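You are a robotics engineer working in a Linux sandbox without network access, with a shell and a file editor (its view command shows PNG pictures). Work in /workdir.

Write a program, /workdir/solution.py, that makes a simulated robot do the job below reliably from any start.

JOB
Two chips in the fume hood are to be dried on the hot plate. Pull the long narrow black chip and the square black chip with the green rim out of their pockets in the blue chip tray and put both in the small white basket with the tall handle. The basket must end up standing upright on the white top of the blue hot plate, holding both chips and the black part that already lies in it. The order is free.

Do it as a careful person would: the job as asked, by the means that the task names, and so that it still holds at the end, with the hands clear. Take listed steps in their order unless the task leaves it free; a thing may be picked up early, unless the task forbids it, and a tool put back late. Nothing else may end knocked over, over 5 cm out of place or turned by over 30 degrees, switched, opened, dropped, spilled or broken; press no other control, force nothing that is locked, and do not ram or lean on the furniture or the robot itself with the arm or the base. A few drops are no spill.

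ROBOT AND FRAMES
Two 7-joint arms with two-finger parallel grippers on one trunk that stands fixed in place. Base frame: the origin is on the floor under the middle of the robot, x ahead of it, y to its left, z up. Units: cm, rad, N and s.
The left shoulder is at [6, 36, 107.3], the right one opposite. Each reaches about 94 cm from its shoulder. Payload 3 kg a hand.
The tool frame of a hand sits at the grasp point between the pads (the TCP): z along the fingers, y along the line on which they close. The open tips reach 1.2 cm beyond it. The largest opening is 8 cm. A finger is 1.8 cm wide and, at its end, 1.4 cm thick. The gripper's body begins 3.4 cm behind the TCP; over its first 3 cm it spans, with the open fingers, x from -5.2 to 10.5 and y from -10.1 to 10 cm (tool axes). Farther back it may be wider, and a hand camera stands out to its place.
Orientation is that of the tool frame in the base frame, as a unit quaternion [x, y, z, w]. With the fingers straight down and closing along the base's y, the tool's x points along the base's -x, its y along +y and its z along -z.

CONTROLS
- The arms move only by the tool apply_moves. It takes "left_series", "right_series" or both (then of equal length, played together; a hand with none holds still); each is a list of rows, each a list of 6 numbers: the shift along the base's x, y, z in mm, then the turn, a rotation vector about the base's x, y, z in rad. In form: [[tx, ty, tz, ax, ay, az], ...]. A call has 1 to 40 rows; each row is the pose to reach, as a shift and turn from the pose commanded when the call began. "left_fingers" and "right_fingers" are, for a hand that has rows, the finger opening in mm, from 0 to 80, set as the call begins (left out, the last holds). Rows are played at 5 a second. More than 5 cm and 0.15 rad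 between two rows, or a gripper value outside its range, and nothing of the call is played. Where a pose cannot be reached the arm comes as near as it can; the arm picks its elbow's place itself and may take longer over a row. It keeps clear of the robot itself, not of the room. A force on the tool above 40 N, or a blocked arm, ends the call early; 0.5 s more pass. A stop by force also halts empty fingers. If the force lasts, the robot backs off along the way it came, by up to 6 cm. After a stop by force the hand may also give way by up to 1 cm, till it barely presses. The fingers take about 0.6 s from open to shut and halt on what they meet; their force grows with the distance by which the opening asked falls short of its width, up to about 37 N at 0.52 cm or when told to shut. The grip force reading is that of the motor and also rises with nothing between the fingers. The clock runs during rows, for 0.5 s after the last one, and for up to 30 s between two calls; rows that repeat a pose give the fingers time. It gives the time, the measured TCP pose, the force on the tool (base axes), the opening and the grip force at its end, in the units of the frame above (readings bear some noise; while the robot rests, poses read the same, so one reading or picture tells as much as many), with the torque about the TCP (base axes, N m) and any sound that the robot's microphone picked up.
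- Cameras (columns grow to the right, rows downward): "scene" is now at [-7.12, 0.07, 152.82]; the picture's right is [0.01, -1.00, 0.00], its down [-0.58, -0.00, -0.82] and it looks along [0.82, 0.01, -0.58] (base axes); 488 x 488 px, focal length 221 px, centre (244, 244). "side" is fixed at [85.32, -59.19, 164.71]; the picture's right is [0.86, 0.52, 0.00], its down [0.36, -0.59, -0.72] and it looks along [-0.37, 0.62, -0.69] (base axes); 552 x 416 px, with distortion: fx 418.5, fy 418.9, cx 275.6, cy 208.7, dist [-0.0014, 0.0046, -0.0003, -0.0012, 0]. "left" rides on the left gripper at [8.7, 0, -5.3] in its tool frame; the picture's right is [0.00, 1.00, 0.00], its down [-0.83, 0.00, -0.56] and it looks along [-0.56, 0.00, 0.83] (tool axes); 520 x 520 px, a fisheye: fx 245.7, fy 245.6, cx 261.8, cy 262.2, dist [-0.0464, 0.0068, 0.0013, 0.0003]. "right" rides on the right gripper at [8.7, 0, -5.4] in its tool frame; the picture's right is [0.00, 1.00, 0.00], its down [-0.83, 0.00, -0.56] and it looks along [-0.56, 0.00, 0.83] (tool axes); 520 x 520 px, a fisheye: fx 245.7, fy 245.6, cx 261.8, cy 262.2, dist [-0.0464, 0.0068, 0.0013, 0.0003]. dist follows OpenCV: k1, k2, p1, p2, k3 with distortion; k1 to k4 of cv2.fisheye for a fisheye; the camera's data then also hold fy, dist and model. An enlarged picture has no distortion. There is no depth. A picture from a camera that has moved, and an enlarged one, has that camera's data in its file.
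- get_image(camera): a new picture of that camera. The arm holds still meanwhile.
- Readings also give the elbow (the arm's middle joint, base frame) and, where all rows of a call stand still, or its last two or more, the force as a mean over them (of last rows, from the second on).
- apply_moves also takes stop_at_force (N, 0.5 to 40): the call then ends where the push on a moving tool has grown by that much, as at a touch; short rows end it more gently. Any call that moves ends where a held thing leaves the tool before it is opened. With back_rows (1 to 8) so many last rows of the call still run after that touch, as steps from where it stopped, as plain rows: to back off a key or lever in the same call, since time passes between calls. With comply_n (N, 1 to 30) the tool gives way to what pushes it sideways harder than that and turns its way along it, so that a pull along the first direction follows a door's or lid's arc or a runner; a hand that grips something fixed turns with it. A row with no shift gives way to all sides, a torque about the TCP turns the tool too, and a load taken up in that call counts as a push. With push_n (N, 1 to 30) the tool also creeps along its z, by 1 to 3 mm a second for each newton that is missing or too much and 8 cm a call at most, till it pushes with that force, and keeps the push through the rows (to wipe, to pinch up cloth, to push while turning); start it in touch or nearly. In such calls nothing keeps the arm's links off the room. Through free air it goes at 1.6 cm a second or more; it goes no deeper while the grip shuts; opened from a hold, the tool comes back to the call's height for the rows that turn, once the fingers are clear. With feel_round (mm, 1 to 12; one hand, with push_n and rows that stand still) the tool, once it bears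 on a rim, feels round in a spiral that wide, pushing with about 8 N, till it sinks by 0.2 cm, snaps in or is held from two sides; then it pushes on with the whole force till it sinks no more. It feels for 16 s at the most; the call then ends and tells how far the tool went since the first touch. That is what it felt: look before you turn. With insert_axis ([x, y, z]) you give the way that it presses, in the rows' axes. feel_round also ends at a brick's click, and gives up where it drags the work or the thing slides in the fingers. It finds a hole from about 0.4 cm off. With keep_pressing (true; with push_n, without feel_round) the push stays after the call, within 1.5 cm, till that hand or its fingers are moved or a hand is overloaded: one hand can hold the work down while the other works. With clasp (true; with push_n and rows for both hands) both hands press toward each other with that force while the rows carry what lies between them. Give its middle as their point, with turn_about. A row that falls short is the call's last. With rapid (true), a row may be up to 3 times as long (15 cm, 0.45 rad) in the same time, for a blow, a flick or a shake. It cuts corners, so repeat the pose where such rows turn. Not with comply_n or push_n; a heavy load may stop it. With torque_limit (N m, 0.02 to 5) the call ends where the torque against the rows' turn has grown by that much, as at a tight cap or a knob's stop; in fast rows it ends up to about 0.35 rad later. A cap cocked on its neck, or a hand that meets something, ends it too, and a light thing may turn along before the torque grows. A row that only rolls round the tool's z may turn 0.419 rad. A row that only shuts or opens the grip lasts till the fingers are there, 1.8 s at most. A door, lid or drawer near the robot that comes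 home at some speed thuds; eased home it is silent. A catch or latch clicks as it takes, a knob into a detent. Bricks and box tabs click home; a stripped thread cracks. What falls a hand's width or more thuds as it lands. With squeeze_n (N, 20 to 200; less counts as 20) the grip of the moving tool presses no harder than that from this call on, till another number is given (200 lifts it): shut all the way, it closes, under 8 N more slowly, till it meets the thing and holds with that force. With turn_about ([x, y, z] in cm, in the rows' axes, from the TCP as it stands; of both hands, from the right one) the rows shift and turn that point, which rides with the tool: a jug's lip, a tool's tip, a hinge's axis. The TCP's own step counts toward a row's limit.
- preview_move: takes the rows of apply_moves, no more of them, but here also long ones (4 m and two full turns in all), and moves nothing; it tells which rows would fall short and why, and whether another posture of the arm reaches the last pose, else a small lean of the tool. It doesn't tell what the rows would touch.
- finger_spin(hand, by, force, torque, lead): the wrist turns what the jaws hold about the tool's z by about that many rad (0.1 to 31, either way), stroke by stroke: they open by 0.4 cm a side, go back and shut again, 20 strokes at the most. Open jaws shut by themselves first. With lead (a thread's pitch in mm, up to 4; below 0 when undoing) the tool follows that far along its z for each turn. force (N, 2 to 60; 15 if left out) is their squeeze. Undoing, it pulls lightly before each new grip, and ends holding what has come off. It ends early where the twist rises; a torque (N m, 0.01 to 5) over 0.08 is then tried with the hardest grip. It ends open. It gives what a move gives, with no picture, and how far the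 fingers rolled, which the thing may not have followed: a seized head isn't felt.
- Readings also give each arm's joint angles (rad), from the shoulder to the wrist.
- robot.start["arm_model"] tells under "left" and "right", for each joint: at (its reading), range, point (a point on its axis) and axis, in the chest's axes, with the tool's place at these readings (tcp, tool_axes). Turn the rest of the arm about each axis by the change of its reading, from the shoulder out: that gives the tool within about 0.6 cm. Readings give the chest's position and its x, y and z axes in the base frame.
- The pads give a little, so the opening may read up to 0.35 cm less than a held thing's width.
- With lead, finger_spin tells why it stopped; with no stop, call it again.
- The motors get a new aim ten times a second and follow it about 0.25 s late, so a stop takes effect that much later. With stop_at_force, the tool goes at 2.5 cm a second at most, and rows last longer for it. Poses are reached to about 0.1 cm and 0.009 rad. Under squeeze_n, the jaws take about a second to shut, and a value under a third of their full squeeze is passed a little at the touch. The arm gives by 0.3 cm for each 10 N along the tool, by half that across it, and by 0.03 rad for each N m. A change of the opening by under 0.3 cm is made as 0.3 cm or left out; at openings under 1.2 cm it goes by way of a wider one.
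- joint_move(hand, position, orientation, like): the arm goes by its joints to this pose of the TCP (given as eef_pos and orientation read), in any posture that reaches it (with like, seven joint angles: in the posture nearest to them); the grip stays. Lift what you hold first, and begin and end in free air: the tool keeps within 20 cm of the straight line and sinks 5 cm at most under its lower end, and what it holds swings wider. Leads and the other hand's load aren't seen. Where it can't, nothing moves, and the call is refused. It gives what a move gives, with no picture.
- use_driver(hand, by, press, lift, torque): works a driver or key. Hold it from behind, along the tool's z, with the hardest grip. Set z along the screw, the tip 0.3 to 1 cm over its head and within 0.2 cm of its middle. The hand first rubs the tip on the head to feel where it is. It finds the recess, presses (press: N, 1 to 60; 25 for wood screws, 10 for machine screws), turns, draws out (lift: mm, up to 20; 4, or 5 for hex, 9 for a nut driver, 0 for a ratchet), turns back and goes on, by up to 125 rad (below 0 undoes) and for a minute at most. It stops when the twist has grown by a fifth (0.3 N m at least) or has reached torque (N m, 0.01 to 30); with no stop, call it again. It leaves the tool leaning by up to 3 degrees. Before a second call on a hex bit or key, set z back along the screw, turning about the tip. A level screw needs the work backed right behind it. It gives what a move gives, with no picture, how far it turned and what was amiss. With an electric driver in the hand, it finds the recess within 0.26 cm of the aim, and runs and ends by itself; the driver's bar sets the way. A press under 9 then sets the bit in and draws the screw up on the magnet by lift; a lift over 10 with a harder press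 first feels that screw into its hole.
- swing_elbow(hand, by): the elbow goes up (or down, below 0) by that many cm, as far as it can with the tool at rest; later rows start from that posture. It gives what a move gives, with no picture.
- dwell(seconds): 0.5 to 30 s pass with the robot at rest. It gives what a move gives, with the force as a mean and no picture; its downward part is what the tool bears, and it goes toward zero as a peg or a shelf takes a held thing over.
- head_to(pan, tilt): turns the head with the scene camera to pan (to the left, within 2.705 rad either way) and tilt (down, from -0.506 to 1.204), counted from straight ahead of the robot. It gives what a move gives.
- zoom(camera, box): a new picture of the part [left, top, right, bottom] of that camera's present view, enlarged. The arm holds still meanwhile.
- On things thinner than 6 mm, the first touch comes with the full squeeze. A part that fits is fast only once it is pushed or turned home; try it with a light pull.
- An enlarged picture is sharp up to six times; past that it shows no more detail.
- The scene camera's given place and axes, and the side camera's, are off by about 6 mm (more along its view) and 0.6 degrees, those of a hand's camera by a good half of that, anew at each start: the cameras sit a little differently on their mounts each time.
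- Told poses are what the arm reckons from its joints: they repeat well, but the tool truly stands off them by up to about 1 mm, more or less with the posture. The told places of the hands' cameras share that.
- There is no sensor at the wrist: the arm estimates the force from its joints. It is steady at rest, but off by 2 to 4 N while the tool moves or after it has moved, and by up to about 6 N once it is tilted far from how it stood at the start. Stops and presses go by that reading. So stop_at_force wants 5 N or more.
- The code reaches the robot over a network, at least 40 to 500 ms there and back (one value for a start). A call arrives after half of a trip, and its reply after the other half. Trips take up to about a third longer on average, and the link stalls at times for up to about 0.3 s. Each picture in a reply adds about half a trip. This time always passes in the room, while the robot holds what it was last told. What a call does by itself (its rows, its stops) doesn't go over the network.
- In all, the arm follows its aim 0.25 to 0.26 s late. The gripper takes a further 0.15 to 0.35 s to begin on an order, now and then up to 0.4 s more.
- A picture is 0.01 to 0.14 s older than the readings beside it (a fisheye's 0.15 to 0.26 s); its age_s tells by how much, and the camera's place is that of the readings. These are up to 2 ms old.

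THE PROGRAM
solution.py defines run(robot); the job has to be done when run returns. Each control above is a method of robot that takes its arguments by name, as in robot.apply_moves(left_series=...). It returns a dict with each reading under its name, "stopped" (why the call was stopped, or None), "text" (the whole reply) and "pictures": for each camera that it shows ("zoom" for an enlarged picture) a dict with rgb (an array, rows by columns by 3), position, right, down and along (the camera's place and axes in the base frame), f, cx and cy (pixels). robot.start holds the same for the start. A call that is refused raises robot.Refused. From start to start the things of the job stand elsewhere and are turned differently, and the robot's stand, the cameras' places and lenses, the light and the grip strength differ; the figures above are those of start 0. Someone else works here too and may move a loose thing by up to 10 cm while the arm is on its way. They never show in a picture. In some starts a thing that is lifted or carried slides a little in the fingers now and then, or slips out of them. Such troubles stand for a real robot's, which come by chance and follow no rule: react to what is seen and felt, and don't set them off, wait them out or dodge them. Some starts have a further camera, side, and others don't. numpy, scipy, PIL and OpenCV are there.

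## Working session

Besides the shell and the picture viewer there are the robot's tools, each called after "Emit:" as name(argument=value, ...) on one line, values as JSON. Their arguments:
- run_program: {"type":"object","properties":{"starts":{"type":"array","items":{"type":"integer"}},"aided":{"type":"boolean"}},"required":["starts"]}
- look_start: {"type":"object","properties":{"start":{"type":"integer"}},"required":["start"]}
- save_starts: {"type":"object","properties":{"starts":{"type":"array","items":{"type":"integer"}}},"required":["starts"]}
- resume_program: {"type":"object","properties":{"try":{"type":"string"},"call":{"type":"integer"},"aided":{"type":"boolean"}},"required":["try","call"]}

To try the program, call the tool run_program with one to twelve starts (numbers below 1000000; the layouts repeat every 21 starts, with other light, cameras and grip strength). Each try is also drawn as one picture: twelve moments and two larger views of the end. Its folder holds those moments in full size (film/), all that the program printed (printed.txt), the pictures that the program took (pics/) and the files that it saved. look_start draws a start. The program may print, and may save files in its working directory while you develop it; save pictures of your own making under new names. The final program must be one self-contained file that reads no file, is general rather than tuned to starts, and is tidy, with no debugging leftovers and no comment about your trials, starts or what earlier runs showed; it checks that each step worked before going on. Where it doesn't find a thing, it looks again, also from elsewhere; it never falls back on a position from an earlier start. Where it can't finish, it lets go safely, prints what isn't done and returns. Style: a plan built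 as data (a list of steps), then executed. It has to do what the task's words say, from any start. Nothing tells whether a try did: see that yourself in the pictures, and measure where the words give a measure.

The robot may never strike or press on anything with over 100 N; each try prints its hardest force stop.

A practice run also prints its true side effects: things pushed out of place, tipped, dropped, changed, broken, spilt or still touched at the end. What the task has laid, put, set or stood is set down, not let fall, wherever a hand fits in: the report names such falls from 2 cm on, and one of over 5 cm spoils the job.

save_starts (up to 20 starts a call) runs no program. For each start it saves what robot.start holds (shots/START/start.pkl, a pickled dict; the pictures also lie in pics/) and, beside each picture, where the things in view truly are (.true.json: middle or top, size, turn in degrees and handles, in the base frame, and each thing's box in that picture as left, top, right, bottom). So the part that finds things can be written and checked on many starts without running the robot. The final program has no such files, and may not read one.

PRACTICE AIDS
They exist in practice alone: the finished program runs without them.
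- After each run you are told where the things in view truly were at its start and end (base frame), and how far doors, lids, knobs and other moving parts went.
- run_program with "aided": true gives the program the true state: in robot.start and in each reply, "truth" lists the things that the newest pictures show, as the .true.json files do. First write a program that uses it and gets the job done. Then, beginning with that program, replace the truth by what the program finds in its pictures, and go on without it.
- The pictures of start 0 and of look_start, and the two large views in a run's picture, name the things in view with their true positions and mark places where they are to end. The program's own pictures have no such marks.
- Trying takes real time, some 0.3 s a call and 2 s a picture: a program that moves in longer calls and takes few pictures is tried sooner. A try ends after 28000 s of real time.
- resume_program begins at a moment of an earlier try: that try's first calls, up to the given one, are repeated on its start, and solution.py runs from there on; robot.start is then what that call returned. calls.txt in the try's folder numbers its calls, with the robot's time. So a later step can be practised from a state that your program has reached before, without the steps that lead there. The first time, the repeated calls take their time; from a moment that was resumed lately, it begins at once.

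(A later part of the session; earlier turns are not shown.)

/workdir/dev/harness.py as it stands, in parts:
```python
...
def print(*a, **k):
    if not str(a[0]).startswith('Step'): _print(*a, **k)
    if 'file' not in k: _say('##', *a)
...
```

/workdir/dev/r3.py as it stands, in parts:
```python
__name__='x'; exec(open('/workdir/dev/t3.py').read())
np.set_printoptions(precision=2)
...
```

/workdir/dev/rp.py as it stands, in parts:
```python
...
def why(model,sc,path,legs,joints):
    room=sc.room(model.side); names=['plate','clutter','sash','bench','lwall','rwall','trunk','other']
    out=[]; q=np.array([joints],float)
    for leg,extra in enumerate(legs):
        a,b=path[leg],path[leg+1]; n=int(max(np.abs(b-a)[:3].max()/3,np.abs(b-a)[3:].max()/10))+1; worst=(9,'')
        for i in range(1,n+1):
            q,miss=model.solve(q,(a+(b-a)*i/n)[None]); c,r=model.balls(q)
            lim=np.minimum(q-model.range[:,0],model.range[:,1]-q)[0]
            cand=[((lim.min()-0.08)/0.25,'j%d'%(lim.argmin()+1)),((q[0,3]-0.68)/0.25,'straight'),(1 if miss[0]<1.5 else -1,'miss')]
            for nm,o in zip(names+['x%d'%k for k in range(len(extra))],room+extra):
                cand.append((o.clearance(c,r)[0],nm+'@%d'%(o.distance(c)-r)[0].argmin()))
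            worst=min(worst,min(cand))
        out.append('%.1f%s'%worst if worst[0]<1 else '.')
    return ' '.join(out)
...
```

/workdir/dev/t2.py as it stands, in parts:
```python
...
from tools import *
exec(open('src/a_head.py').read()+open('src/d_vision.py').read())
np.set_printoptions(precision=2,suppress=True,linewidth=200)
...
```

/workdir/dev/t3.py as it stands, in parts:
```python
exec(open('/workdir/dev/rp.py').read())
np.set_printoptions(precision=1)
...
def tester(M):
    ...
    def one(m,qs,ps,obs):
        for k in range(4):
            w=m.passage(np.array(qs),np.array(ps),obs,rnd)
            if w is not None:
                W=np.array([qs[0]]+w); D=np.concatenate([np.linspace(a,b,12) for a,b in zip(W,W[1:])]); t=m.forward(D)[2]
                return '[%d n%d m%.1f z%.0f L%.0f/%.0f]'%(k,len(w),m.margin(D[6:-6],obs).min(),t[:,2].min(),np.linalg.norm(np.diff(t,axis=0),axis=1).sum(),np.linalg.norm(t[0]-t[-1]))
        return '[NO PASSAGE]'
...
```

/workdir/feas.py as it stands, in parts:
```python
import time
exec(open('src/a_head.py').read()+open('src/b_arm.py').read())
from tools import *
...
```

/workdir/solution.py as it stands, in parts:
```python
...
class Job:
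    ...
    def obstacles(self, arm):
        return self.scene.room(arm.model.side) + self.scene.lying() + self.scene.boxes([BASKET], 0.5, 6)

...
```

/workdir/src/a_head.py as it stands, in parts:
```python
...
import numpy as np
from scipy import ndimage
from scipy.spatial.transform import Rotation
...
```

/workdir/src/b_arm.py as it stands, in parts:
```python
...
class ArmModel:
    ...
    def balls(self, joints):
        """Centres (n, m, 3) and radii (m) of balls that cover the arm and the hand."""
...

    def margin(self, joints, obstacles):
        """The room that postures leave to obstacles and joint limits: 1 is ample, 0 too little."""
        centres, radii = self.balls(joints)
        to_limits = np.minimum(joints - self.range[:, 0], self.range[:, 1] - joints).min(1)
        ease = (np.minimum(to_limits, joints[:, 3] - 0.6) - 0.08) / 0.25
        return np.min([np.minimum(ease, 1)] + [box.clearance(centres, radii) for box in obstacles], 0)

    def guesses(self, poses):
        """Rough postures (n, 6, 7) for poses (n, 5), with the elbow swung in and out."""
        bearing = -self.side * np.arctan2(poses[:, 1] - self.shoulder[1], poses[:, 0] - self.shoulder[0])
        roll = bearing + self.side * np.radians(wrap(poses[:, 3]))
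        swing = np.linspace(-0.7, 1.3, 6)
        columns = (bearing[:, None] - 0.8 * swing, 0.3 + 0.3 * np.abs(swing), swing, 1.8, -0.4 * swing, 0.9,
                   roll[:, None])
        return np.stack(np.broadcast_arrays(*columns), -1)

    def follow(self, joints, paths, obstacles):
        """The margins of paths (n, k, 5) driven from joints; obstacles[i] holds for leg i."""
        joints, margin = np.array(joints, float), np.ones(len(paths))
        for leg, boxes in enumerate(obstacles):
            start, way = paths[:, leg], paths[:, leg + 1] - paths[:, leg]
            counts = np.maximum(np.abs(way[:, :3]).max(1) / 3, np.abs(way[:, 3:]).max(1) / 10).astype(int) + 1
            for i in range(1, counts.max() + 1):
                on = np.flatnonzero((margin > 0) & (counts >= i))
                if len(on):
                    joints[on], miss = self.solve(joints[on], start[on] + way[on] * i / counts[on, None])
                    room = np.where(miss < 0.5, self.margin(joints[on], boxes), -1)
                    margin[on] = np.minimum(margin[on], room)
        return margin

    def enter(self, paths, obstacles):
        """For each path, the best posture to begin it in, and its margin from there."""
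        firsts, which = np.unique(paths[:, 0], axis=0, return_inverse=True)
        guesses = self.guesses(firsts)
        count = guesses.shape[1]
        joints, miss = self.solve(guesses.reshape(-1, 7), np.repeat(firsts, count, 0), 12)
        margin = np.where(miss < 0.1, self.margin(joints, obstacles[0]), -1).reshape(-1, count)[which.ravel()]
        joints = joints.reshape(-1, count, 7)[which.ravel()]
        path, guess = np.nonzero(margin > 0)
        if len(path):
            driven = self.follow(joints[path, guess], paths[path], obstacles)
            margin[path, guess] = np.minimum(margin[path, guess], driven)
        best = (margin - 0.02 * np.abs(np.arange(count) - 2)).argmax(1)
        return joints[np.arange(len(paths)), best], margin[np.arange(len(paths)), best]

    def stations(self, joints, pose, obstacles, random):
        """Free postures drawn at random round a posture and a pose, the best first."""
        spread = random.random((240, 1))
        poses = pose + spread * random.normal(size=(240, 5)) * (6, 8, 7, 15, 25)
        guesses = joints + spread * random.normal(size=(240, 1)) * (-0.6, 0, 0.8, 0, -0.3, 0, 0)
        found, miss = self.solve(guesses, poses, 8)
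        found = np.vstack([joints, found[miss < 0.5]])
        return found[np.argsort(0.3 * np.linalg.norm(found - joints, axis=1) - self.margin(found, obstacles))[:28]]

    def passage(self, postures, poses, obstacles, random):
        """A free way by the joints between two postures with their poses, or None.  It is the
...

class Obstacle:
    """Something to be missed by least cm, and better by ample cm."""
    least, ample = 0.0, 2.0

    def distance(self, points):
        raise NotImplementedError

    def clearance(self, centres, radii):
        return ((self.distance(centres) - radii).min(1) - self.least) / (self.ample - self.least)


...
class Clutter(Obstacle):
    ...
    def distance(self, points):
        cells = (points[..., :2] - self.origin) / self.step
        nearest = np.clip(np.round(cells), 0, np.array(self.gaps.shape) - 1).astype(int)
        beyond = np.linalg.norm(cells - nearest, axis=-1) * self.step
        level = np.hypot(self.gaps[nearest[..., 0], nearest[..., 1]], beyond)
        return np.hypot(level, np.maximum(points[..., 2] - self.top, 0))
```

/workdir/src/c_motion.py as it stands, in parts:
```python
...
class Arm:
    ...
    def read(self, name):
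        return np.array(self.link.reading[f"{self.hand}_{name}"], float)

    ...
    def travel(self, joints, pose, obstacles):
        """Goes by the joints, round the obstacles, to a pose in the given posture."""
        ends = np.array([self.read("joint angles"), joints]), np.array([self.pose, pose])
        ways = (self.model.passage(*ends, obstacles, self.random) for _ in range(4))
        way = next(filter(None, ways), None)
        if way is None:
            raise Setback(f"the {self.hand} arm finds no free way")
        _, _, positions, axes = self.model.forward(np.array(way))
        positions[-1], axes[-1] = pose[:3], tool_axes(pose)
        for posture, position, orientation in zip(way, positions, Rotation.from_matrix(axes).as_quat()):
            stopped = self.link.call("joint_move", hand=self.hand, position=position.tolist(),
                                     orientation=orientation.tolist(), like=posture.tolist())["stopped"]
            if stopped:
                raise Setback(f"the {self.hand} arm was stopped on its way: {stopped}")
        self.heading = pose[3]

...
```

```bash
cd /workdir && python3 - <<'EOF'
p='src/b_arm.py'; s=open(p).read()
a=s.index("    def stations("); b=s.index("class Obstacle:")
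s=s[:a]+'''    def passage(self, start, goal, obstacles, random):
        """A free way by the joints, as postures at short intervals, or None.  The straight way
        is bent away from the obstacles; near its ends it may be as tight as they are."""
        knots, part = 6, np.linspace(0, 1, 31)
        weights = np.maximum(1 - np.abs(part[:, None] * (knots - 1) - np.arange(knots)), 0)
        lacking = np.maximum(0.3 - self.margins(np.array([start, goal]), obstacles), 0)
        allowance = weights[:, [0, -1]] @ lacking

        def cost(inner):
            way = np.vstack([start, inner.reshape(-1, 7), goal])
            nudged = (weights @ way)[:, None] + 0.004 * np.eye(8, 7)
            margins = self.margins(nudged.reshape(-1, 7), obstacles).reshape(len(part), 8, -1) + allowance[:, None]
            tightness = (np.maximum(0.8 - margins, 0) ** 2).sum(2)
            slope, hops = weights.T @ (tightness[:, :7] - tightness[:, 7:]) / 0.004, np.diff(way, axis=0)
            return tightness[:, 7].sum() + (hops ** 2).sum(), (slope[1:-1] - 2 * np.diff(hops, axis=0)).ravel()

        for spread in (0.0, 0.2, 0.4, 0.4, 0.6, 0.6):
            way = np.linspace(start, goal, knots)
            bent = way[1:-1] + spread * random.normal(size=7)
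            way[1:-1].flat = optimize.minimize(cost, bent.ravel(), jac=True, method="L-BFGS-B", options={"maxfun": 80}).x
            if (self.margins(weights @ way, obstacles) + allowance).min() > 0.05:
                return [posture for a, b in itertools.pairwise(way)
                        for posture in np.linspace(a, b, int(np.abs(b - a).max() / 0.8) + 2)[1:]]
        return None


'''+s[b:]
a=s.index("    def margin("); b=s.index("    def guesses(")
s=s[:a]+'''    def margins(self, joints, obstacles):
        """The room that postures leave to the joints' limits and to each obstacle: 1 is ample, 0 too little."""
        centres, radii = self.balls(joints)
        to_limits = np.minimum(joints - self.range[:, 0], self.range[:, 1] - joints).min(1)
        ease = (np.minimum(to_limits, joints[:, 3] - 0.6) - 0.08) / 0.25
        return np.minimum(np.stack([ease] + [box.clearance(centres, radii) for box in obstacles], 1), 1)

'''+s[b:]
s=s.replace("self.margin(joints[on], boxes)","self.margins(joints[on], boxes).min(1)").replace("self.margin(joints, obstacles[0]), -1).reshape(-1, count)[which.ravel()]","self.margins(joints, obstacles[0]).min(1), -1)\n        margin = margin.reshape(-1, count)[which.ravel()]")
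a=s.index("        nearest = np.clip(np.round(cells)")
s=s[:a]+'''        nearest = np.clip(cells, 0, np.array(self.gaps.shape) - 1)
        beyond = np.linalg.norm(cells - nearest, axis=-1) * self.step
        level = np.hypot(ndimage.map_coordinates(self.gaps, np.moveaxis(nearest, -1, 0), order=1), beyond)
        return np.hypot(level, np.maximum(points[..., 2] - self.top, 0))
'''
open(p,'w').write(s)
p='src/a_head.py'; s=open(p).read()
s=s.replace("from scipy import ndimage","from scipy import ndimage, optimize"); open(p,'w').write(s)
p='src/c_motion.py'; s=open(p).read()
a=s.index("        ends = np.array([self.read"); b=s.index("        if way is None:")
s=s[:a]+'''        way = self.model.passage(self.read("joint angles"), joints, obstacles, self.random)
'''+s[b:]
open(p,'w').write(s)
p='dev/t3.py'; s=open(p).read()
s=s.replace("for k in range(4):\n            w=m.passage(np.array(qs),np.array(ps),obs,rnd)","for k in range(1):\n            t0=time.time(); w=m.passage(*qs,obs,rnd); k=10*(time.time()-t0)").replace("m.margin(D[6:-6],obs)","m.margins(D[6:-6],obs)")
open(p,'w').write(s)
p='dev/rp.py'; s=open(p).read()
s=s.replace("1 if miss[0]<1.5","1 if miss[0]<0.5"); open(p,'w').write(s)
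EOF
export OMP_NUM_THREADS=1 OPENBLAS_NUM_THREADS=1; (python3 dev/t3.py 2 3 > /tmp/a.txt 2>&1 &  python3 dev/t3.py 6 7 > /tmp/b.txt 2>&1; wait); cat /tmp/a.txt /tmp/b.txt
```

```text
2 P [60. 12.] basket [ 69.8 -14.4  87.5 -98. ]
     insp l 0 0 0 1.00 [9 n5 m0.7 z102 L90/72][9 n5 m0.7 z102 L90/72]
     insp r 0 0 0 1.00 [9 n7 m-0.1 z99 L97/64][9 n7 m-0.1 z99 L96/64]
      l 0 0 1.0 0.93 [9 n5 m0.7 z98 L86/76][10 n5 m0.1 z97 L110/72]
      l 90 0 0.0 0.92 [7 n5 m0.6 z98 L82/72][9 n5 m0.1 z97 L106/72]
      r [ 60.  12.  97. -68.] 180 50 30.0 1.00 [8 n5 m0.4 z96 L86/52][16 n5 m0.6 z97 L116/63]   ready 0.92  12.0s
3 P [70.  7.] basket [  77.5  -32.6   87.5 -124. ]
     insp r 0 20 0 0.95 [12 n5 m0.8 z107 L52/49][8 n5 m0.8 z107 L52/49]
     insp r 0 20 0 1.00 [10 n5 m0.7 z98 L86/67][10 n5 m0.7 z98 L86/67]
      r 180 20 0.0 1.00 [6 n5 m0.8 z98 L48/45][8 n5 m0.7 z100 L75/59]
      r 180 20 0.0 1.00 [7 n5 m0.8 z98 L46/44][20 n5 m0.6 z98 L88/59]
      r [ 70.   7.  97. -94.] 180 50 30.0 0.83 [9 n5 m0.8 z101 L65/52][10 n5 m0.7 z100 L83/64]   ready 0.83  12.3s
6 P [60. 22.] basket [ 54.2 -22.3  87.5   8. ]
     insp r 0 40 0 1.00 [11 n5 m0.8 z112 L52/47][11 n5 m0.8 z112 L52/47]
     insp l 0 40 0 1.00 [8 n5 m0.6 z102 L109/77][11 n5 m0.6 z102 L109/77]
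      l 180 -40 0.0 0.77 [4 n5 m0.7 z98 L67/56][9 n5 m0.6 z101 L76/69]
      l 0 0 0.0 0.86 [9 n5 m0.7 z98 L72/65][9 n5 m0.7 z101 L79/72]
      r [60. 22. 97.  8.] 90 50 0.0 0.45 [9 n5 m0.7 z101 L61/40][19 n6 m0.6 z99 L127/74]   ready 0.45  12.5s
7 P [60. 22.] basket [82.4 -5.9 87.5 31. ]
     insp l -40 0 0 1.00 [6 n5 m0.7 z98 L76/68][6 n5 m0.7 z98 L76/68]
     insp r 0 40 7 1.00 [11 n5 m0.1 z97 L147/73][8 n5 m0.1 z97 L147/73]
      l 0 -20 0.0 0.86 [7 n5 m0.7 z98 L60/54][19 n5 m0.7 z97 L96/75]
      l 0 -20 0.0 0.84 [10 n5 m0.7 z98 L70/65][12 n5 m0.7 z97 L96/75]
      r [60. 22. 97. 91.] 0 35 60.0 1.00 [29 n5 m0.3 z99 L140/71][15 n5 m0.5 z101 L108/75]   ready 0.84  14.4s
```

```bash
cd /workdir && python3 - <<'EOF'
p='src/b_arm.py'; s=open(p).read()
a=s.index("    def passage("); b=s.index("class Obstacle:")
s=s[:a]+'''    def passage(self, start, goal, obstacles, random):
        """A free way by the joints, as postures at short intervals, or None.  The straight way
        is bent away from the obstacles; near its ends it may be as tight as they are."""
        coarse, fine = (np.maximum(1 - np.abs(np.linspace(0, 5, n)[:, None] - np.arange(6)), 0) for n in (41, 161))
        lacking = np.maximum(0.3 - self.margins(np.array([start, goal]), obstacles), 0)

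        def cost(inner):
            way = np.vstack([start, inner.reshape(-1, 7), goal])
            nudged = (coarse @ way)[:, None] + 0.004 * np.eye(8, 7)
            margins = self.margins(nudged.reshape(-1, 7), obstacles).reshape(len(coarse), 8, -1)
            tightness = (np.maximum(0.8 - margins - (coarse[:, [0, -1]] @ lacking)[:, None], 0) ** 2).sum(2)
            slope, hops = coarse.T @ (tightness[:, :7] - tightness[:, 7:]) / 0.004, np.diff(way, axis=0)
            return tightness[:, 7].sum() + (hops ** 2).sum(), (slope[1:-1] - 2 * np.diff(hops, axis=0)).ravel()

        best, widest = None, 0.0
        for spread in (0.0, 0.3, 0.3, 0.5, 0.5, 0.7, 0.7):
            way = np.linspace(start, goal, 6)
            bent = (way[1:-1] + spread * random.normal(size=7)).ravel()
            way[1:-1].flat = optimize.minimize(cost, bent, jac=True, method="L-BFGS-B", options={"maxfun": 80}).x
            margin = (self.margins(fine @ way, obstacles) + fine[:, [0, -1]] @ lacking).min()
            if margin > widest:
                best, widest = way, margin
            if widest > 0.28 - spread / 4:
                break
        if best is None:
            return None
        return [posture for a, b in itertools.pairwise(best)
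                for posture in np.linspace(a, b, int(np.abs(b - a).max() / 0.8) + 2)[1:]]


'''+s[b:]
open(p,'w').write(s)
EOF
export OMP_NUM_THREADS=1 OPENBLAS_NUM_THREADS=1; (python3 dev/t3.py 0 1 2 4 5 8 9 10 11 12 > /tmp/a.txt 2>&1 &  python3 dev/t3.py 7 13 14 15 16 17 18 19 20 > /tmp/b.txt 2>&1; wait); cat /tmp/a.txt /tmp/b.txt | sed 's/  */ /g'
```

```text
0 P [70. 22.] basket [ 65.6 -30.6 87.5 -19. ]
 insp r 0 20 0 1.00 [10 n5 m0.7 z108 L60/55][11 n5 m0.8 z108 L60/55]
 insp r 0 40 0 1.00 [12 n5 m0.8 z108 L58/55][12 n5 m0.8 z108 L58/55]
 r 0 -20 0.0 1.00 [7 n5 m0.8 z98 L59/57][7 n5 m0.8 z102 L48/44]
 r 90 0 0.0 1.00 [15 n5 m0.8 z98 L56/54][11 n5 m0.8 z102 L48/43]
 r [ 70. 22. 97. -19.] 90 50 0.0 1.00 [9 n5 m0.8 z99 L63/46][14 n5 m0.7 z102 L91/78] ready 1.00 14.0s
1 P [65. 22.] basket [ 59.2 -21.6 87.5 -151. ]
 insp l 0 0 0 1.00 [11 n5 m0.7 z100 L71/67][11 n5 m0.7 z100 L71/67]
 insp l -40 40 0 1.00 [11 n5 m0.7 z107 L89/83][11 n5 m0.7 z107 L89/83]
 l 0 40 0.0 1.00 [10 n5 m0.8 z98 L62/60][12 n5 m0.7 z98 L77/72]
 l 0 20 0.0 0.65 [11 n5 m0.8 z98 L70/68][15 n5 m0.7 z100 L79/73]
 r [ 65. 22. 97. -91.] 180 50 60.0 0.34 [12 n5 m0.7 z98 L80/36][13 n5 m0.3 z97 L110/72] ready 0.34 14.7s
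2 P [60. 12.] basket [ 69.8 -14.4 87.5 -98. ]
 insp l 0 0 0 1.00 [11 n5 m0.8 z102 L88/72][11 n5 m0.8 z102 L88/72]
 insp r 0 0 0 1.00 [23 n6 m0.6 z103 L128/64][25 n6 m0.4 z101 L97/64]
 l 0 0 1.0 0.93 [11 n5 m0.7 z98 L83/76][26 n6 m0.6 z96 L133/72]
 l 90 0 0.0 0.92 [12 n5 m0.7 z98 L81/72][23 n6 m0.3 z97 L109/72]
 r [ 60. 12. 97. -68.] 180 50 30.0 1.00 [12 n5 m0.5 z96 L87/52][40 n5 m0.6 z99 L113/63] ready 0.92 21.7s
4 P [70. 22.] basket [ 79.5 -3.5 87.5 -108. ]
 insp r 0 20 0 1.00 [12 n5 m0.8 z106 L60/55][9 n5 m0.8 z106 L60/55]
 insp r 0 40 7 1.00 [12 n5 m0.7 z105 L81/72][12 n5 m0.7 z105 L81/72]
 l 0 20 0.0 0.62 [13 n5 m0.8 z98 L66/64][12 n5 m0.8 z100 L78/72]
 l 0 40 0.0 0.80 [12 n5 m0.8 z98 L73/70][12 n5 m0.8 z102 L74/71]
 r [ 70. 22. 97. -108.] 180 35 0.0 1.00 [13 n5 m0.8 z99 L75/65][10 n5 m0.8 z101 L89/74] ready 0.62 14.5s
5 P [60. 17.] basket [ 73.2 -37. 87.5 -145. ]
 insp l 0 0 0 1.00 [13 n5 m0.8 z98 L77/68][13 n5 m0.8 z98 L77/68]
 insp r 40 0 0 1.00 [24 n5 m0.6 z97 L107/60][24 n5 m0.5 z97 L117/60]
 ready 0.00 restand r [ 47. -28. 88. -14.] 180 35 131.0 0.98 [7 n5 m0.5 z97 L69/46][12 n5 m0.7 z101 L69/34] 10.9s
 l 0 -40 0.0 0.65 [8 n5 m0.7 z98 L70/64][11 n5 m0.7 z102 L79/71]
 l 0 -20 0.0 0.63 [15 n5 m0.7 z98 L75/70][10 n5 m0.7 z102 L82/72]
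 r [60. 17. 97. 16.] 90 50 30.0 0.52 [14 n5 m0.5 z96 L84/30][21 n5 m0.5 z96 L126/71] ready 0.52 21.0s
8 P [60. 17.] basket [ 74.3 -10.3 87.5 -58. ]
 insp l 0 0 0 1.00 [12 n5 m0.7 z98 L78/68][12 n5 m0.7 z98 L78/68]
 insp r 0 20 0 1.00 [12 n5 m0.4 z99 L143/70][12 n6 m0.4 z99 L145/70]
 ready 0.19 restand l [ 55. -28. 88. -15.] 0 35 43.0 1.00 [12 n5 m0.7 z97 L117/74][17 n5 m0.7 z104 L87/78] 13.5s
 l 0 -20 0.0 0.98 [13 n5 m0.7 z98 L65/61][14 n5 m0.7 z102 L82/75]
 l 0 -20 0.0 1.00 [14 n5 m0.7 z98 L76/70][9 n5 m0.7 z101 L82/75]
 r [60. 17. 97. 15.] 90 50 30.0 0.71 [14 n5 m0.6 z97 L97/37][27 n5 m0.6 z99 L102/71] ready 0.71 25.0s
9 P [65. 27.] basket [ 70.3 -26.8 87.5 -178. ]
 insp l 0 0 0 1.00 [14 n5 m0.8 z99 L68/63][14 n5 m0.8 z99 L68/63]
 insp r 0 0 0 1.00 [23 n5 m0.5 z97 L138/60][25 n5 m0.7 z96 L110/60]
 ready 0.00 restand l [ 70. 2. 88. -34.] 90 50 144.0 0.91 [9 n5 m0.7 z101 L102/80][13 n5 m0.8 z104 L74/66] 16.9s
 r 180 0 0.0 1.00 [13 n5 m0.8 z98 L58/56][12 n5 m0.7 z100 L70/65]
 r 90 0 0.0 1.00 [13 n5 m0.8 z98 L55/53][16 n5 m0.8 z100 L71/65]
 r [ 65. 27. 97. -34.] 90 50 0.0 0.77 [11 n5 m0.7 z97 L83/63][13 n5 m0.6 z97 L104/78] ready 0.77 27.9s
10 P [80. 2.] basket [ 74.6 -42.6 87.5 125. ]
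 insp r 0 20 0 1.00 [14 n5 m0.8 z107 L59/57][14 n5 m0.8 z107 L59/57]
 insp r 0 20 0 1.00 [14 n5 m0.7 z106 L82/63][14 n5 m0.7 z106 L82/63]
 ready 0.17 restand r [ 85. -23. 88. 5.] 0 20 -120.0 1.00 [18 n5 m0.6 z105 L66/53][15 n5 m0.8 z107 L72/66] 12.5s
 r 180 0 0.0 0.61 [14 n5 m0.8 z98 L60/58][6 n5 m0.8 z102 L67/63]
 r 90 0 0.0 1.00 [10 n5 m0.8 z98 L57/54][15 n5 m0.8 z102 L66/63]
 r [80. 2. 97. 65.] 0 50 60.0 1.00 [15 n5 m0.8 z108 L72/66][14 n5 m0.8 z108 L83/73] ready 0.61 22.1s
11 P [65. 12.] basket [ 68.6 -33.8 87.5 -165. ]
 insp l 0 20 0 1.00 [14 n5 m0.7 z107 L78/75][15 n5 m0.7 z107 L78/75]
 insp r 0 0 0 0.92 [15 n5 m0.5 z97 L90/57][16 n5 m0.5 z97 L90/57]
 ready 0.07 restand r [ 52. -33. 88. -18.] 180 35 147.0 1.00 [7 n5 m0.7 z101 L76/41][9 n5 m0.7 z101 L73/37] 10.3s
 l 180 -20 0.0 1.00 [14 n5 m0.8 z98 L73/70][15 n5 m0.8 z102 L85/78]
 l 0 -20 0.0 0.63 [13 n5 m0.8 z98 L80/76][18 n5 m0.8 z102 L83/78]
 r [65. 12. 97. 12.] 90 50 30.0 0.88 [13 n5 m0.7 z102 L80/33][45 n5 m0.7 z107 L117/70] ready 0.63 25.0s
12 P [70. 22.] basket [ 85.7 -9.8 87.5 -20. ]
 insp r 0 20 0 1.00 [17 n5 m0.8 z108 L60/55][18 n5 m0.8 z108 L60/55]
 insp r 0 40 7 1.00 [18 n5 m0.8 z100 L82/74][20 n5 m0.8 z100 L82/74]
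 r 0 0 0.0 0.99 [14 n5 m0.8 z98 L59/55][13 n5 m0.7 z99 L74/70]
 r 90 0 0.0 1.00 [14 n5 m0.8 z98 L57/54][13 n5 m0.8 z98 L76/70]
 r [ 70. 22. 97. -20.] 90 50 0.0 0.88 [15 n5 m0.7 z99 L96/72][13 n5 m0.8 z103 L89/78] ready 0.88 18.6s
7 P [60. 22.] basket [82.4 -5.9 87.5 31. ]
 insp l -40 0 0 1.00 [10 n5 m0.7 z98 L77/68][8 n5 m0.7 z98 L77/68]
 insp r 0 40 7 1.00 [25 n5 m0.6 z100 L110/73][14 n5 m0.3 z97 L132/73]
 l 0 -20 0.0 0.86 [9 n5 m0.7 z98 L60/54][24 n5 m0.7 z97 L98/75]
 l 0 -20 0.0 0.84 [12 n5 m0.7 z98 L71/65][23 n5 m0.7 z97 L105/75]
 r [60. 22. 97. 91.] 0 35 60.0 1.00 [22 n6 m0.3 z98 L101/71][57 n5 m0.5 z97 L109/75] ready 0.84 22.5s
13 P [70. 17.] basket [ 81.9 -34.2 87.5 11. ]
 insp r 0 20 0 1.00 [16 n5 m0.8 z107 L56/53][16 n5 m0.8 z107 L56/53]
 insp r 0 40 0 1.00 [12 n5 m0.5 z103 L88/70][15 n5 m0.5 z103 L88/70]
 r 0 -20 0.0 1.00 [11 n5 m0.8 z98 L62/59][11 n5 m0.8 z102 L60/58]
 r 90 0 0.0 1.00 [8 n5 m0.7 z98 L56/51][8 n5 m0.8 z100 L62/58]
 r [70. 17. 97. 71.] 0 50 60.0 1.00 [6 n5 m0.7 z106 L65/61][13 n5 m0.7 z104 L87/76] ready 1.00 14.0s
14 P [60. 32.] basket [ 73.5 -20. 87.5 134. ]
 insp l -40 40 0 1.00 [12 n5 m0.7 z107 L69/60][9 n5 m0.8 z107 L69/60]
 insp r 0 20 0 1.00 [28 n5 m0.4 z96 L140/66][43 n5 m0.6 z97 L135/66]
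 ready 0.00 restand l [65. -1. 88. 35.] 180 20 -99.0 0.78 [17 n5 m0.6 z97 L103/75][24 n5 m0.7 z102 L114/62] 18.5s
 r 0 -20 0.0 1.00 [12 n5 m0.7 z98 L70/65][7 n5 m0.7 z97 L64/57]
 r 180 -20 0.0 0.97 [11 n5 m0.7 z98 L59/55][12 n5 m0.7 z98 L63/57]
 r [ 60. 32. 97. -25.] 90 50 -60.0 0.51 [13 n5 m0.7 z101 L108/62][8 n5 m0.6 z102 L109/81] ready 0.51 26.8s
15 P [60. 12.] basket [ 82.4 -25.2 87.5 -168. ]
 insp l 0 0 0 1.00 [12 n5 m0.8 z102 L91/72][12 n5 m0.8 z102 L91/72]
 insp r 0 40 0 1.00 [24 n5 m0.7 z103 L154/73][24 n5 m0.6 z104 L159/73]
 ready 0.00 restand r [ 65. -13. 88. 11.] 90 0 179.0 0.80 [26 n5 m0.3 z100 L91/60][9 n5 m0.4 z98 L95/54] 14.3s
 l 180 0 0.0 1.00 [14 n5 m0.7 z98 L69/64][12 n5 m0.8 z102 L76/69]
 l 0 0 0.0 1.00 [13 n5 m0.7 z98 L77/74][12 n5 m0.7 z102 L75/69]
 r [60. 12. 97. 11.] 90 50 0.0 1.00 [12 n6 m0.4 z96 L93/54][43 n7 m0.6 z99 L124/67] ready 1.00 27.0s
16 P [75. 27.] basket [ 86.3 -25.6 87.5 93. ]
 insp r 0 0 0 1.00 [12 n5 m0.8 z105 L64/62][12 n5 m0.8 z105 L64/62]
 insp r 0 40 7 1.00 [16 n5 m0.8 z108 L75/69][16 n5 m0.8 z108 L75/69]
 ready 0.00 restand r [ 70. -18. 88. 8.] 270 20 -85.0 1.00 [14 n5 m0.8 z105 L73/64][9 n5 m0.7 z104 L77/58] 11.6s
 r 0 0 0.0 1.00 [12 n5 m0.8 z98 L64/61][11 n5 m0.8 z102 L55/51]
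 l 0 0 0.0 1.00 [12 n5 m0.8 z98 L72/69][14 n5 m0.8 z102 L82/76]
 l [75. 27. 97. 68.] 0 50 60.0 0.92 [17 n5 m0.8 z106 L98/77][14 n5 m0.7 z104 L80/55] ready 0.92 23.0s
17 P [60. 17.] basket [ 69.4 -18.6 87.5 23. ]
 insp l 0 0 0 1.00 [14 n5 m0.8 z98 L78/68][11 n5 m0.8 z98 L78/68]
 insp r 0 0 0 0.97 [24 n5 m0.7 z104 L138/62][40 n5 m0.7 z103 L133/62]
 l 180 -20 0.0 1.00 [12 n5 m0.7 z98 L73/67][14 n5 m0.7 z99 L85/76]
 l 0 -20 0.0 1.00 [11 n5 m0.7 z98 L74/70][14 n5 m0.8 z98 L84/76]
 r [60. 17. 97. 23.] 90 50 0.0 1.00 [13 n7 m0.6 z103 L124/56][20 n6 m0.5 z101 L107/72] ready 1.00 19.9s
18 P [60. 22.] basket [ 72.8 -19. 87.5 -32. ]
 insp l -40 0 0 1.00 [15 n5 m0.8 z99 L76/68][15 n5 m0.8 z99 L76/68]
 insp r 0 20 0 1.00 [36 n6 m0.4 z102 L144/65][29 n5 m0.7 z96 L139/65]
 l 0 0 0.0 1.00 [10 n5 m0.7 z98 L65/61][17 n5 m0.7 z98 L88/76]
 l 0 0 0.0 1.00 [16 n5 m0.7 z98 L71/65][13 n5 m0.7 z98 L90/76]
 r [60. 22. 97. -2.] 90 50 30.0 1.00 [13 n5 m0.5 z98 L76/55][44 n5 m0.5 z97 L120/74] ready 1.00 23.3s
19 P [60. 17.] basket [ 55.5 -35.3 87.5 -135. ]
 insp l 0 0 0 1.00 [19 n5 m0.7 z98 L78/68][18 n5 m0.7 z98 L78/68]
 insp r 40 40 0 1.00 [13 n5 m0.6 z97 L104/43][14 n5 m0.5 z97 L103/43]
 l 0 40 0.0 0.94 [7 n5 m0.7 z98 L73/66][18 n5 m0.7 z102 L92/82]
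 l 0 40 0.0 1.00 [14 n5 m0.7 z98 L75/70][14 n5 m0.8 z102 L92/82]
 r [ 60. 17. 97. -75.] 180 50 60.0 0.78 [15 n5 m0.4 z96 L82/29][23 n5 m0.5 z96 L121/66] ready 0.78 18.3s
20 P [75. 12.] basket [ 64.6 -31.6 87.5 -10. ]
 insp r 0 0 0 1.00 [13 n5 m0.8 z105 L58/55][13 n5 m0.8 z105 L58/55]
 insp r 0 0 0 0.93 [16 n5 m0.7 z104 L65/53][17 n5 m0.7 z105 L65/53]
 ready 0.00 restand r [ 80. -13. 88. 9.] 0 20 19.0 1.00 [14 n5 m0.8 z108 L48/45][13 n5 m0.8 z107 L71/65] 11.8s
 r 0 0 0.0 1.00 [7 n5 m0.8 z98 L60/57][17 n5 m0.8 z102 L65/62]
 r 90 0 0.0 1.00 [9 n5 m0.8 z98 L56/53][14 n5 m0.8 z102 L66/62]
 r [75. 12. 97. 69.] 0 50 60.0 1.00 [16 n5 m0.8 z108 L71/65][14 n5 m0.9 z106 L84/76] ready 1.00 21.3s
```

```bash
cd /workdir && cat > dev/jumps.py <<'EOF'
import re,sys,glob,numpy as np
for run in sys.argv[1:]:
    last={}; tcp={}; call=''; grip={}
    for l in open(run+'/dev.log'):
        m=re.match(r'\s+(\d+) (apply|joint) (\w) t=([\d.]+) \[(.*?)\].* w ([\d.]+) g ([-\d.]+)',l)
        if m: tcp[m[3]]=np.array(eval(m[5])); call=m[1]
        m=re.match(r'\s+truth (.*?) \[(.*?)\] ([-\d.]+) tilt ([-\d.]+)',l)
        if m:
            p=np.array(eval(m[2])); n=m[1]
            if n in last and np.linalg.norm(p-last[n][0])>1.0 and n in('dipping basket','chip tray','ball grid chip','long chip'):
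                print(run[5:],'call',last[n][1],'->',call,n,last[n][0],p,m[3],m[4])
            last[n]=(p,call)
EOF
python3 dev/jumps.py runs/018_start4[4-9] runs/018_start5* runs/017* | cut -c1-150 | head -120
```

```text
018_start44 call 85 -> 86 long chip [ 52.9 -20.4  88.5] [ 52.9 -20.4  89.7] -77.0 5
018_start44 call 86 -> 87 long chip [ 52.9 -20.4  89.7] [ 53.  -20.4  93.3] -77.0 5
018_start44 call 87 -> 88 long chip [ 53.  -20.4  93.3] [ 53.6 -20.5 106. ] -82.0 5
018_start44 call 88 -> 89 long chip [ 53.6 -20.5 106. ] [ 70.1 -10.1 105.9] -99.0 20
018_start44 call 89 -> 90 long chip [ 70.1 -10.1 105.9] [ 70.1 -10.3 101.4] -99.0 20
018_start44 call 91 -> 91 long chip [ 70.1 -10.2 101.4] [ 69.8 -14.1  95.7] -98.0 35
018_start44 call 91 -> 93 long chip [ 69.8 -14.1  95.7] [ 69.8 -14.1  92.8] -98.0 35
018_start44 call 99 -> 100 long chip [ 69.8 -14.2  91.6] [ 70.5 -14.4  90. ] -85.0 90
018_start44 call 125 -> 126 ball grid chip [ 47.5 -21.   88.8] [ 45.9 -21.1  88.6] -90.0 0
018_start44 call 134 -> 135 ball grid chip [ 46.2 -21.   88.3] [ 46.2 -21.   89.5] -90.0 6
018_start44 call 135 -> 136 ball grid chip [ 46.2 -21.   89.5] [ 46.1 -21.   93. ] -90.0 6
018_start44 call 136 -> 137 ball grid chip [ 46.1 -21.   93. ] [ 46.5 -21.1  98.2] -90.0 6
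018_start44 call 137 -> 138 ball grid chip [ 46.5 -21.1  98.2] [ 70.2  -9.4 100.7] -8.0 31
018_start44 call 139 -> 140 ball grid chip [ 70.2  -9.5 100.8] [ 69.8 -13.9  94.6] -7.0 46
018_start44 call 140 -> 142 ball grid chip [ 69.8 -13.9  94.6] [ 69.8 -14.   92. ] -7.0 45
018_start44 call 145 -> 147 ball grid chip [ 69.9 -13.9  91.8] [ 67.9 -14.5  89.3] -8.0 46
018_start45 call 38 -> 39 dipping basket [ 77.5 -32.6  95.3] [ 77.5 -32.6  97.6] -124.0 0
018_start45 call 39 -> 40 dipping basket [ 77.5 -32.6  97.6] [ 66.7 -34.   97.6] -60.0 1
018_start45 call 40 -> 42 dipping basket [ 66.7 -34.   97.6] [ 58.2 -38.   97.7] -1.0 1
018_start45 call 42 -> 45 dipping basket [ 58.2 -38.   97.7] [ 58.2 -38.   95.6] -1.0 0
018_start45 call 71 -> 72 dipping basket [ 58.1 -38.   95.3] [ 58.2 -38.   97.7] -1.0 0
018_start45 call 76 -> 77 dipping basket [ 58.1 -38.5  97.7] [ 58.2 -38.5  95.8] -2.0 0
018_start45 call 132 -> 133 dipping basket [ 58.3 -37.9  95.3] [ 58.3 -38.   97.8] -1.0 0
018_start45 call 133 -> 134 dipping basket [ 58.3 -38.   97.8] [ 74.1 -18.1  97.8] 7.0 0
018_start45 call 137 -> 138 dipping basket [ 74.1 -18.1  97.9] [ 74.1 -18.1  95.8] 8.0 0
018_start45 call 167 -> 168 dipping basket [ 74.  -18.1  95.3] [ 73.9 -18.1  97.8] 8.0 1
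018_start45 call 168 -> 169 dipping basket [ 73.9 -18.1  97.8] [ 58.  -38.   97.3] -1.0 0
018_start45 call 172 -> 173 dipping basket [ 58.1 -37.8  97.3] [ 58.1 -37.9  95.3] -1.0 0
018_start45 call 195 -> 196 dipping basket [ 58.1 -37.9  95.3] [ 58.  -37.8  97.7] -1.0 0
018_start45 call 200 -> 201 dipping basket [ 58.1 -37.9  97.8] [ 58.1 -37.9  95.7] -1.0 0
018_start45 call 207 -> 228 dipping basket [ 58.1 -37.9  95.2] [ 58.1 -37.9  97.8] -2.0 0
018_start45 call 228 -> 229 dipping basket [ 58.1 -37.9  97.8] [ 74.1 -18.5  97.7] 7.0 0
018_start45 call 232 -> 233 dipping basket [ 74.1 -18.5  97.8] [ 74.  -18.5  95.8] 7.0 0
018_start45 call  -> 264 long chip [ 58.2 -21.2  88.3] [ 58.2 -21.2  89.5] -67.0 1
018_start45 call 264 -> 265 long chip [ 58.2 -21.2  89.5] [ 58.2 -21.2  93.1] -67.0 1
018_start45 call 265 -> 266 long chip [ 58.2 -21.2  93.1] [ 58.9 -21.5  98.4] -64.0 0
018_start45 call 266 -> 267 long chip [ 58.9 -21.5  98.4] [ 69.8 -20.1 101.2] -153.0 25
018_start45 call 268 -> 269 long chip [ 69.8 -20.3 101.2] [ 73.8 -18.5  95.4] -153.0 40
018_start45 call 269 -> 271 long chip [ 73.8 -18.5  95.4] [ 73.9 -18.5  92.7] -153.0 40
018_start45 call 277 -> 278 long chip [ 73.9 -18.6  91.6] [ 72.9 -16.6  88.3] -163.0 0
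018_start45 call 278 -> 301 long chip [ 72.9 -16.6  88.3] [ 72.1 -16.1  90.6] -172.0 1
018_start45 call 300 -> 301 dipping basket [ 74.  -18.5  95.3] [ 73.9 -18.4  97.5] 7.0 1
018_start45 call 301 -> 302 long chip [ 72.1 -16.1  90.6] [ 56.8 -36.   90.5] 180.0 1
018_start45 call 301 -> 302 dipping basket [ 73.9 -18.4  97.5] [ 58.1 -38.5  97.4] -1.0 1
018_start45 call 305 -> 306 long chip [ 56.8 -35.9  90.6] [ 56.7 -35.8  88.6] 179.0 1
018_start45 call 305 -> 306 dipping basket [ 58.1 -38.3  97.5] [ 58.  -38.3  95.4] -1.0 1
018_start46 call  -> 52 long chip [59.7 -2.1 88.6] [59.6 -2.1 89.8] -92.0 0
018_start46 call 52 -> 53 long chip [59.6 -2.1 89.8] [59.7 -2.1 93.2] -92.0 0
018_start46 call 53 -> 54 long chip [59.7 -2.1 93.2] [60.5 -2.1 98.6] -94.0 0
018_start46 call 54 -> 55 long chip [60.5 -2.1 98.6] [ 79.2   0.8 101.3] -89.0 25
018_start46 call 56 -> 57 long chip [ 79.2   0.8 101.4] [79.6 -3.2 95.6] -88.0 40
018_start46 call 57 -> 59 long chip [79.6 -3.2 95.6] [79.6 -3.2 92.8] -88.0 40
018_start46 call 65 -> 66 long chip [79.6 -3.2 91.6] [80.  -4.4 89.7] -99.0 0
018_start46 call 94 -> 95 ball grid chip [ 57.4 -11.   88.7] [ 55.8 -11.1  88.6] -90.0 0
018_start46 call 178 -> 179 ball grid chip [ 56.3 -11.   88.3] [ 56.4 -11.1  89.4] -90.0 5
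018_start46 call 179 -> 180 ball grid chip [ 56.4 -11.1  89.4] [ 56.4 -11.   93.6] -90.0 6
018_start46 call 180 -> 181 ball grid chip [ 56.4 -11.   93.6] [ 56.8 -12.8  99. ] -90.0 5
018_start46 call 181 -> 182 ball grid chip [ 56.8 -12.8  99. ] [ 79.2   1.4 101.5] -88.0 26
018_start46 call 183 -> 184 ball grid chip [ 79.2   1.3 101.6] [79.6 -3.1 95.4] -87.0 40
018_start46 call 184 -> 186 ball grid chip [79.6 -3.1 95.4] [79.6 -3.1 92.7] -87.0 40
018_start46 call 192 -> 193 ball grid chip [79.6 -3.1 91.5] [78.  -2.  89.3] -108.0 47
018_start46 call 193 -> 216 long chip [80.  -4.6 89.7] [80.1 -4.5 92.2] -95.0 1
018_start46 call 215 -> 216 dipping basket [79.5 -3.5 95.3] [79.5 -3.5 97.8] -108.0 1
018_start46 call 193 -> 216 ball grid chip [78.  -2.  89.3] [78.1 -1.9 91.8] -108.0 47
018_start46 call 216 -> 217 long chip [80.1 -4.5 92.2] [79.5 -3.1 92.3] -95.0 1
018_start46 call 216 -> 217 dipping basket [79.5 -3.5 97.8] [78.9 -2.  97.8] -108.0 1
018_start46 call 216 -> 217 ball grid chip [78.1 -1.9 91.8] [77.5 -0.4 91.9] -108.0 47
018_start46 call 217 -> 219 long chip [79.5 -3.1 92.3] [ 79.5  -2.9 101.7] -95.0 1
018_start46 call 217 -> 219 dipping basket [78.9 -2.  97.8] [ 79.   -1.9 107.2] -108.0 1
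018_start46 call 217 -> 219 ball grid chip [77.5 -0.4 91.9] [ 77.5  -0.3 101.3] -108.0 46
018_start46 call 219 -> 220 long chip [ 79.5  -2.9 101.7] [ 71.   21.4 101.8] -95.0 0
018_start46 call 219 -> 220 dipping basket [ 79.   -1.9 107.2] [ 70.4  22.5 107.3] -108.0 0
018_start46 call 219 -> 220 ball grid chip [ 77.5  -0.3 101.3] [ 69.   24.  101.4] -108.0 47
018_start46 call 220 -> 221 long chip [ 71.   21.4 101.8] [70.9 21.5 99.7] -95.0 0
018_start46 call 220 -> 221 dipping basket [ 70.4  22.5 107.3] [ 70.4  22.6 105.2] -108.0 0
018_start46 call 220 -> 221 ball grid chip [ 69.   24.  101.4] [68.9 24.2 99.3] -108.0 46
018_start47 call 47 -> 48 dipping basket [ 73.2 -37.   95.3] [ 73.4 -37.   97.9] -145.0 0
018_start47 call 49 -> 49 dipping basket [ 73.4 -37.   97.8] [ 63.4 -15.5  97.8] -30.0 0
018_start47 call 52 -> 53 dipping basket [ 63.4 -15.6  97.9] [ 63.4 -15.6  95.9] -30.0 0
018_start47 call 85 -> 86 long chip [53.  -7.2 88.5] [53.  -7.2 89.7] -90.0 6
018_start47 call 86 -> 87 long chip [53.  -7.2 89.7] [53.  -7.2 93.2] -90.0 6
018_start47 call 87 -> 88 long chip [53.  -7.2 93.2] [53.5 -7.4 98.6] -80.0 6
018_start47 call 88 -> 89 long chip [53.5 -7.4 98.6] [ 59.3 -13.4 101.3] -30.0 31
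018_start47 call 90 -> 91 long chip [ 59.4 -13.3 101.3] [ 63.2 -15.3  95.5] -29.0 46
018_start47 call 91 -> 93 long chip [ 63.2 -15.3  95.5] [ 63.2 -15.3  92.8] -31.0 46
018_start47 call 99 -> 100 long chip [ 63.2 -15.4  91.6] [ 64.2 -15.8  90. ] -5.0 90
018_start47 call 129 -> 130 ball grid chip [ 47.2 -16.1  88.8] [ 47.2 -17.9  88.6] -89.0 0
018_start47 call 138 -> 139 ball grid chip [ 47.3 -17.7  88.3] [ 47.3 -17.6  89.4] -89.0 6
018_start47 call 139 -> 140 ball grid chip [ 47.3 -17.6  89.4] [ 47.3 -17.7  93. ] -88.0 6
018_start47 call 140 -> 141 ball grid chip [ 47.3 -17.7  93. ] [ 47.5 -17.9  98.3] -88.0 6
018_start47 call 141 -> 142 ball grid chip [ 47.5 -17.9  98.3] [ 61.6 -11.  100.8] -69.0 31
018_start47 call 144 -> 144 ball grid chip [ 61.4 -11.1 100.8] [ 63.5 -15.4  94.8] -69.0 46
018_start47 call 144 -> 146 ball grid chip [ 63.5 -15.4  94.8] [ 63.5 -15.5  91.9] -69.0 46
018_start47 call 152 -> 153 ball grid chip [ 63.4 -15.4  90.8] [ 63.2 -14.5  90.2] -80.0 26
018_start47 call 176 -> 177 long chip [ 64.5 -16.3  90. ] [ 64.4 -16.4  92.5] 7.0 90
018_start47 call 176 -> 177 dipping basket [ 63.5 -15.6  95.3] [ 63.4 -15.7  97.7] -30.0 0
018_start47 call 153 -> 177 ball grid chip [ 63.2 -14.5  90.2] [ 63.1 -14.6  92.7] -80.0 25
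018_start47 call 177 -> 178 long chip [ 64.4 -16.4  92.5] [63.5 -9.8 92.5] 1.0 90
018_start47 call 178 -> 178 dipping basket [ 63.5 -15.7  97.7] [62.6 -9.  97.8] -35.0 0
018_start47 call 177 -> 178 ball grid chip [ 63.1 -14.6  92.7] [62.4 -7.9 92.7] -86.0 25
018_start47 call 178 -> 180 long chip [63.5 -9.8 92.5] [ 63.5  -9.8 102. ] 1.0 90
018_start47 call 178 -> 180 dipping basket [62.6 -9.  97.8] [ 62.6  -9.  107.3] -36.0 0
018_start47 call 178 -> 180 ball grid chip [62.4 -7.9 92.7] [ 62.4  -7.9 102.2] -86.0 25
018_start47 call 180 -> 181 long chip [ 63.5  -9.8 102. ] [ 59.8  15.6 102.1] -23.0 90
018_start47 call 180 -> 181 dipping basket [ 62.6  -9.  107.3] [ 59.3  16.7 107.4] -60.0 1
018_start47 call 180 -> 181 ball grid chip [ 62.4  -7.9 102.2] [ 59.6  17.8 102.3] -110.0 26
018_start47 call 181 -> 182 long chip [ 59.8  15.6 102.1] [ 60.   15.6 100. ] -23.0 90
018_start47 call 182 -> 182 dipping basket [ 59.3  16.7 107.3] [ 59.4  16.7 105.3] -60.0 0
018_start47 call 181 -> 182 ball grid chip [ 59.6  17.8 102.3] [ 59.7  17.8 100.3] -110.0 25
018_start48 call 42 -> 43 dipping basket [ 54.2 -22.3  95.3] [ 54.1 -22.3  97.7] 8.0 0
018_start48 call 43 -> 44 dipping basket [ 54.1 -22.3  97.7] [ 51.5 -28.5  97.8] 4.0 0
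018_start48 call 46 -> 48 dipping basket [ 51.6 -28.5  97.7] [ 51.5 -28.4  95.8] 4.0 0
018_start50 call 50 -> 51 dipping basket [ 74.3 -10.3  95.3] [ 74.3 -10.2  97.7] -58.0 0
018_start50 call 51 -> 52 dipping basket [ 74.3 -10.2  97.7] [ 63.5 -22.5  97.8] -13.0 0
018_start50 call 56 -> 56 dipping basket [ 63.5 -22.7  97.8] [ 63.6 -22.5  95.7] -13.0 0
018_start50 call 87 -> 88 long chip [ 46.5 -11.4  88.5] [ 46.5 -11.4  89.7] 31.0 5
018_start50 call 88 -> 89 long chip [ 46.5 -11.4  89.7] [ 46.5 -11.4  93.1] 31.0 5
018_start50 call 89 -> 90 long chip [ 46.5 -11.4  93.1] [ 47.  -11.6  98.5] 32.0 5
018_start50 call 90 -> 91 long chip [ 47.  -11.6  98.5] [ 59.8 -20.1 101.3] -33.0 20
018_start50 call 92 -> 93 long chip [ 59.8 -20.1 101.4] [ 63.5 -22.3  95.6] -33.0 36
```

```bash
cd /workdir && grep -n -B14 -A22 "held thing left" runs/018_start52/dev.log | cut -c1-170
```

```text
200-  153 apply r t=252.5 [84.56, -29.5, 104.12] F [-2.1, 1.1, 4.1] w 5.9 g 0.1   
201-  154 apply r t=254.3 [87.26, -29.41, 101.75] F [-3.7, 1.6, 0.2] w 5.9 g 0.1   
202-      truth dipping basket [84.1, -29.5, 95.3] 2.0 tilt 0
203-  155 apply r t=257.1 [87.26, -29.41, 101.76] F [-3.6, 1.5, 0.2] w 2.38 g 25.0 {'right_fingers': 0.0}  
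204-      truth long chip [85.2, -29.7, 89.7] 3.0 tilt 0
205-      truth dipping basket [84.8, -29.5, 95.2] 2.0 tilt 0
206-      truth ball grid chip [84.8, -29.3, 90.3] -85.0 tilt 0
207-      truth power module [84.7, -29.4, 88.6] 3.0 tilt 0
208-  156 apply r t=259.1 [87.18, -29.4, 104.3] F [-4.4, 0.5, 1.1] w 2.28 g 25.6   
209-      truth ball grid chip [84.9, -29.3, 90.3] -85.0 tilt 0
210-      truth long chip [85.4, -29.7, 89.7] 3.0 tilt 0
211-      truth dipping basket [85.0, -29.4, 95.2] 3.0 tilt 0
212-      truth ball grid chip [85.1, -29.2, 90.3] -85.0 tilt 0
213-      truth power module [84.9, -29.3, 88.6] 3.0 tilt 0
214:  158 apply r t=260.7 [86.84, -26.72, 104.31] F [-2.3, -0.1, 2.8] w 0.0 g 17.7  stopped in row 2 (right hand): the held thing left the tool; the commanded pose is now
215:## Setback: the right hand did not get through: stopped in row 2 (right hand): the held thing left the tool; the commanded pose is now the measured one
216-  159 joint r t=263.7 [51.81, 5.31, 109.59] F [-2.2, 0.8, 1.0] w 0.0 g 17.7   
217-  160 joint r t=266.4 [49.74, -21.98, 121.94] F [-3.0, 0.3, -0.4] w 0.0 g 17.7   
218-  161 joint r t=268.3 [33.83, -39.33, 125.53] F [-2.4, -0.1, 1.8] w 0.0 g 17.8   
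219-  162 joint r t=269.9 [22.04, -41.94, 113.98] F [-2.6, 0.6, -0.4] w 0.0 g 18.1   
220-    survey {'hot ': ([80.6, 1.7, 97.0, -0.4], [0.6, -0.3]), 'tray': ([70.6, -26.5, 87.5, 0.4], None), 'bask': ([84.6, -29.3, 87.5, 2.2], [-0.3, 0.1])}
221-## Step: stand the basket on the hot plate
222-    route right (array([80.6 ,  1.7 , 97.  , 62.25]), 0, 50, np.float64(60.0)) margin 1.00 [ 0.09  0.46 -0.02  1.72 -0.18  0.09  0.21] cpu 26
223-  168 joint r t=277.2 [38.29, -54.31, 137.23] F [-3.7, 1.2, 0.9] w 0.0 g 17.6   
224-  169 joint r t=279.6 [53.46, -42.87, 123.16] F [-4.8, 2.3, 0.8] w 0.0 g 18.0   
225-  170 joint r t=281.2 [58.01, -29.15, 102.77] F [-2.5, 1.9, 2.7] w 0.0 g 18.0   
226-  171 joint r t=284.1 [84.77, -29.32, 109.91] F [-3.8, 1.2, 2.9] w 0.0 g 17.6   
227-  172 apply r t=286.1 [84.8, -29.29, 109.86] F [-4.0, 1.4, 0.3] w 5.95 g 0.0 {'right_fingers': 59.0}  
228-    measure right basket found [ 84.77 -29.37  87.5    3.36] ERR [-0.13  0.03  0.36]
229-  174 apply r t=288.4 [85.5, -29.36, 104.04] F [-2.5, -0.2, 1.4] w 5.95 g 0.0   
230-  175 apply r t=290.2 [88.13, -29.3, 101.79] F [-3.5, 0.6, 2.3] w 5.95 g 0.1   
231-      truth dipping basket [85.0, -29.4, 95.3] 3.0 tilt 0
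232-      truth ball grid chip [85.1, -29.2, 90.4] -85.0 tilt 0
233-  176 apply r t=292.6 [88.12, -29.29, 101.78] F [-3.5, 0.8, 2.2] w 2.35 g 25.0 {'right_fingers': 0.0}  
234-      truth long chip [85.5, -29.5, 92.3] 3.0 tilt 0
235-      truth dipping basket [85.0, -29.3, 97.8] 2.0 tilt 0
236-      truth ball grid chip [85.2, -29.1, 92.9] -86.0 tilt 0
237-      truth power module [85.0, -29.2, 91.2] 3.0 tilt 0
```

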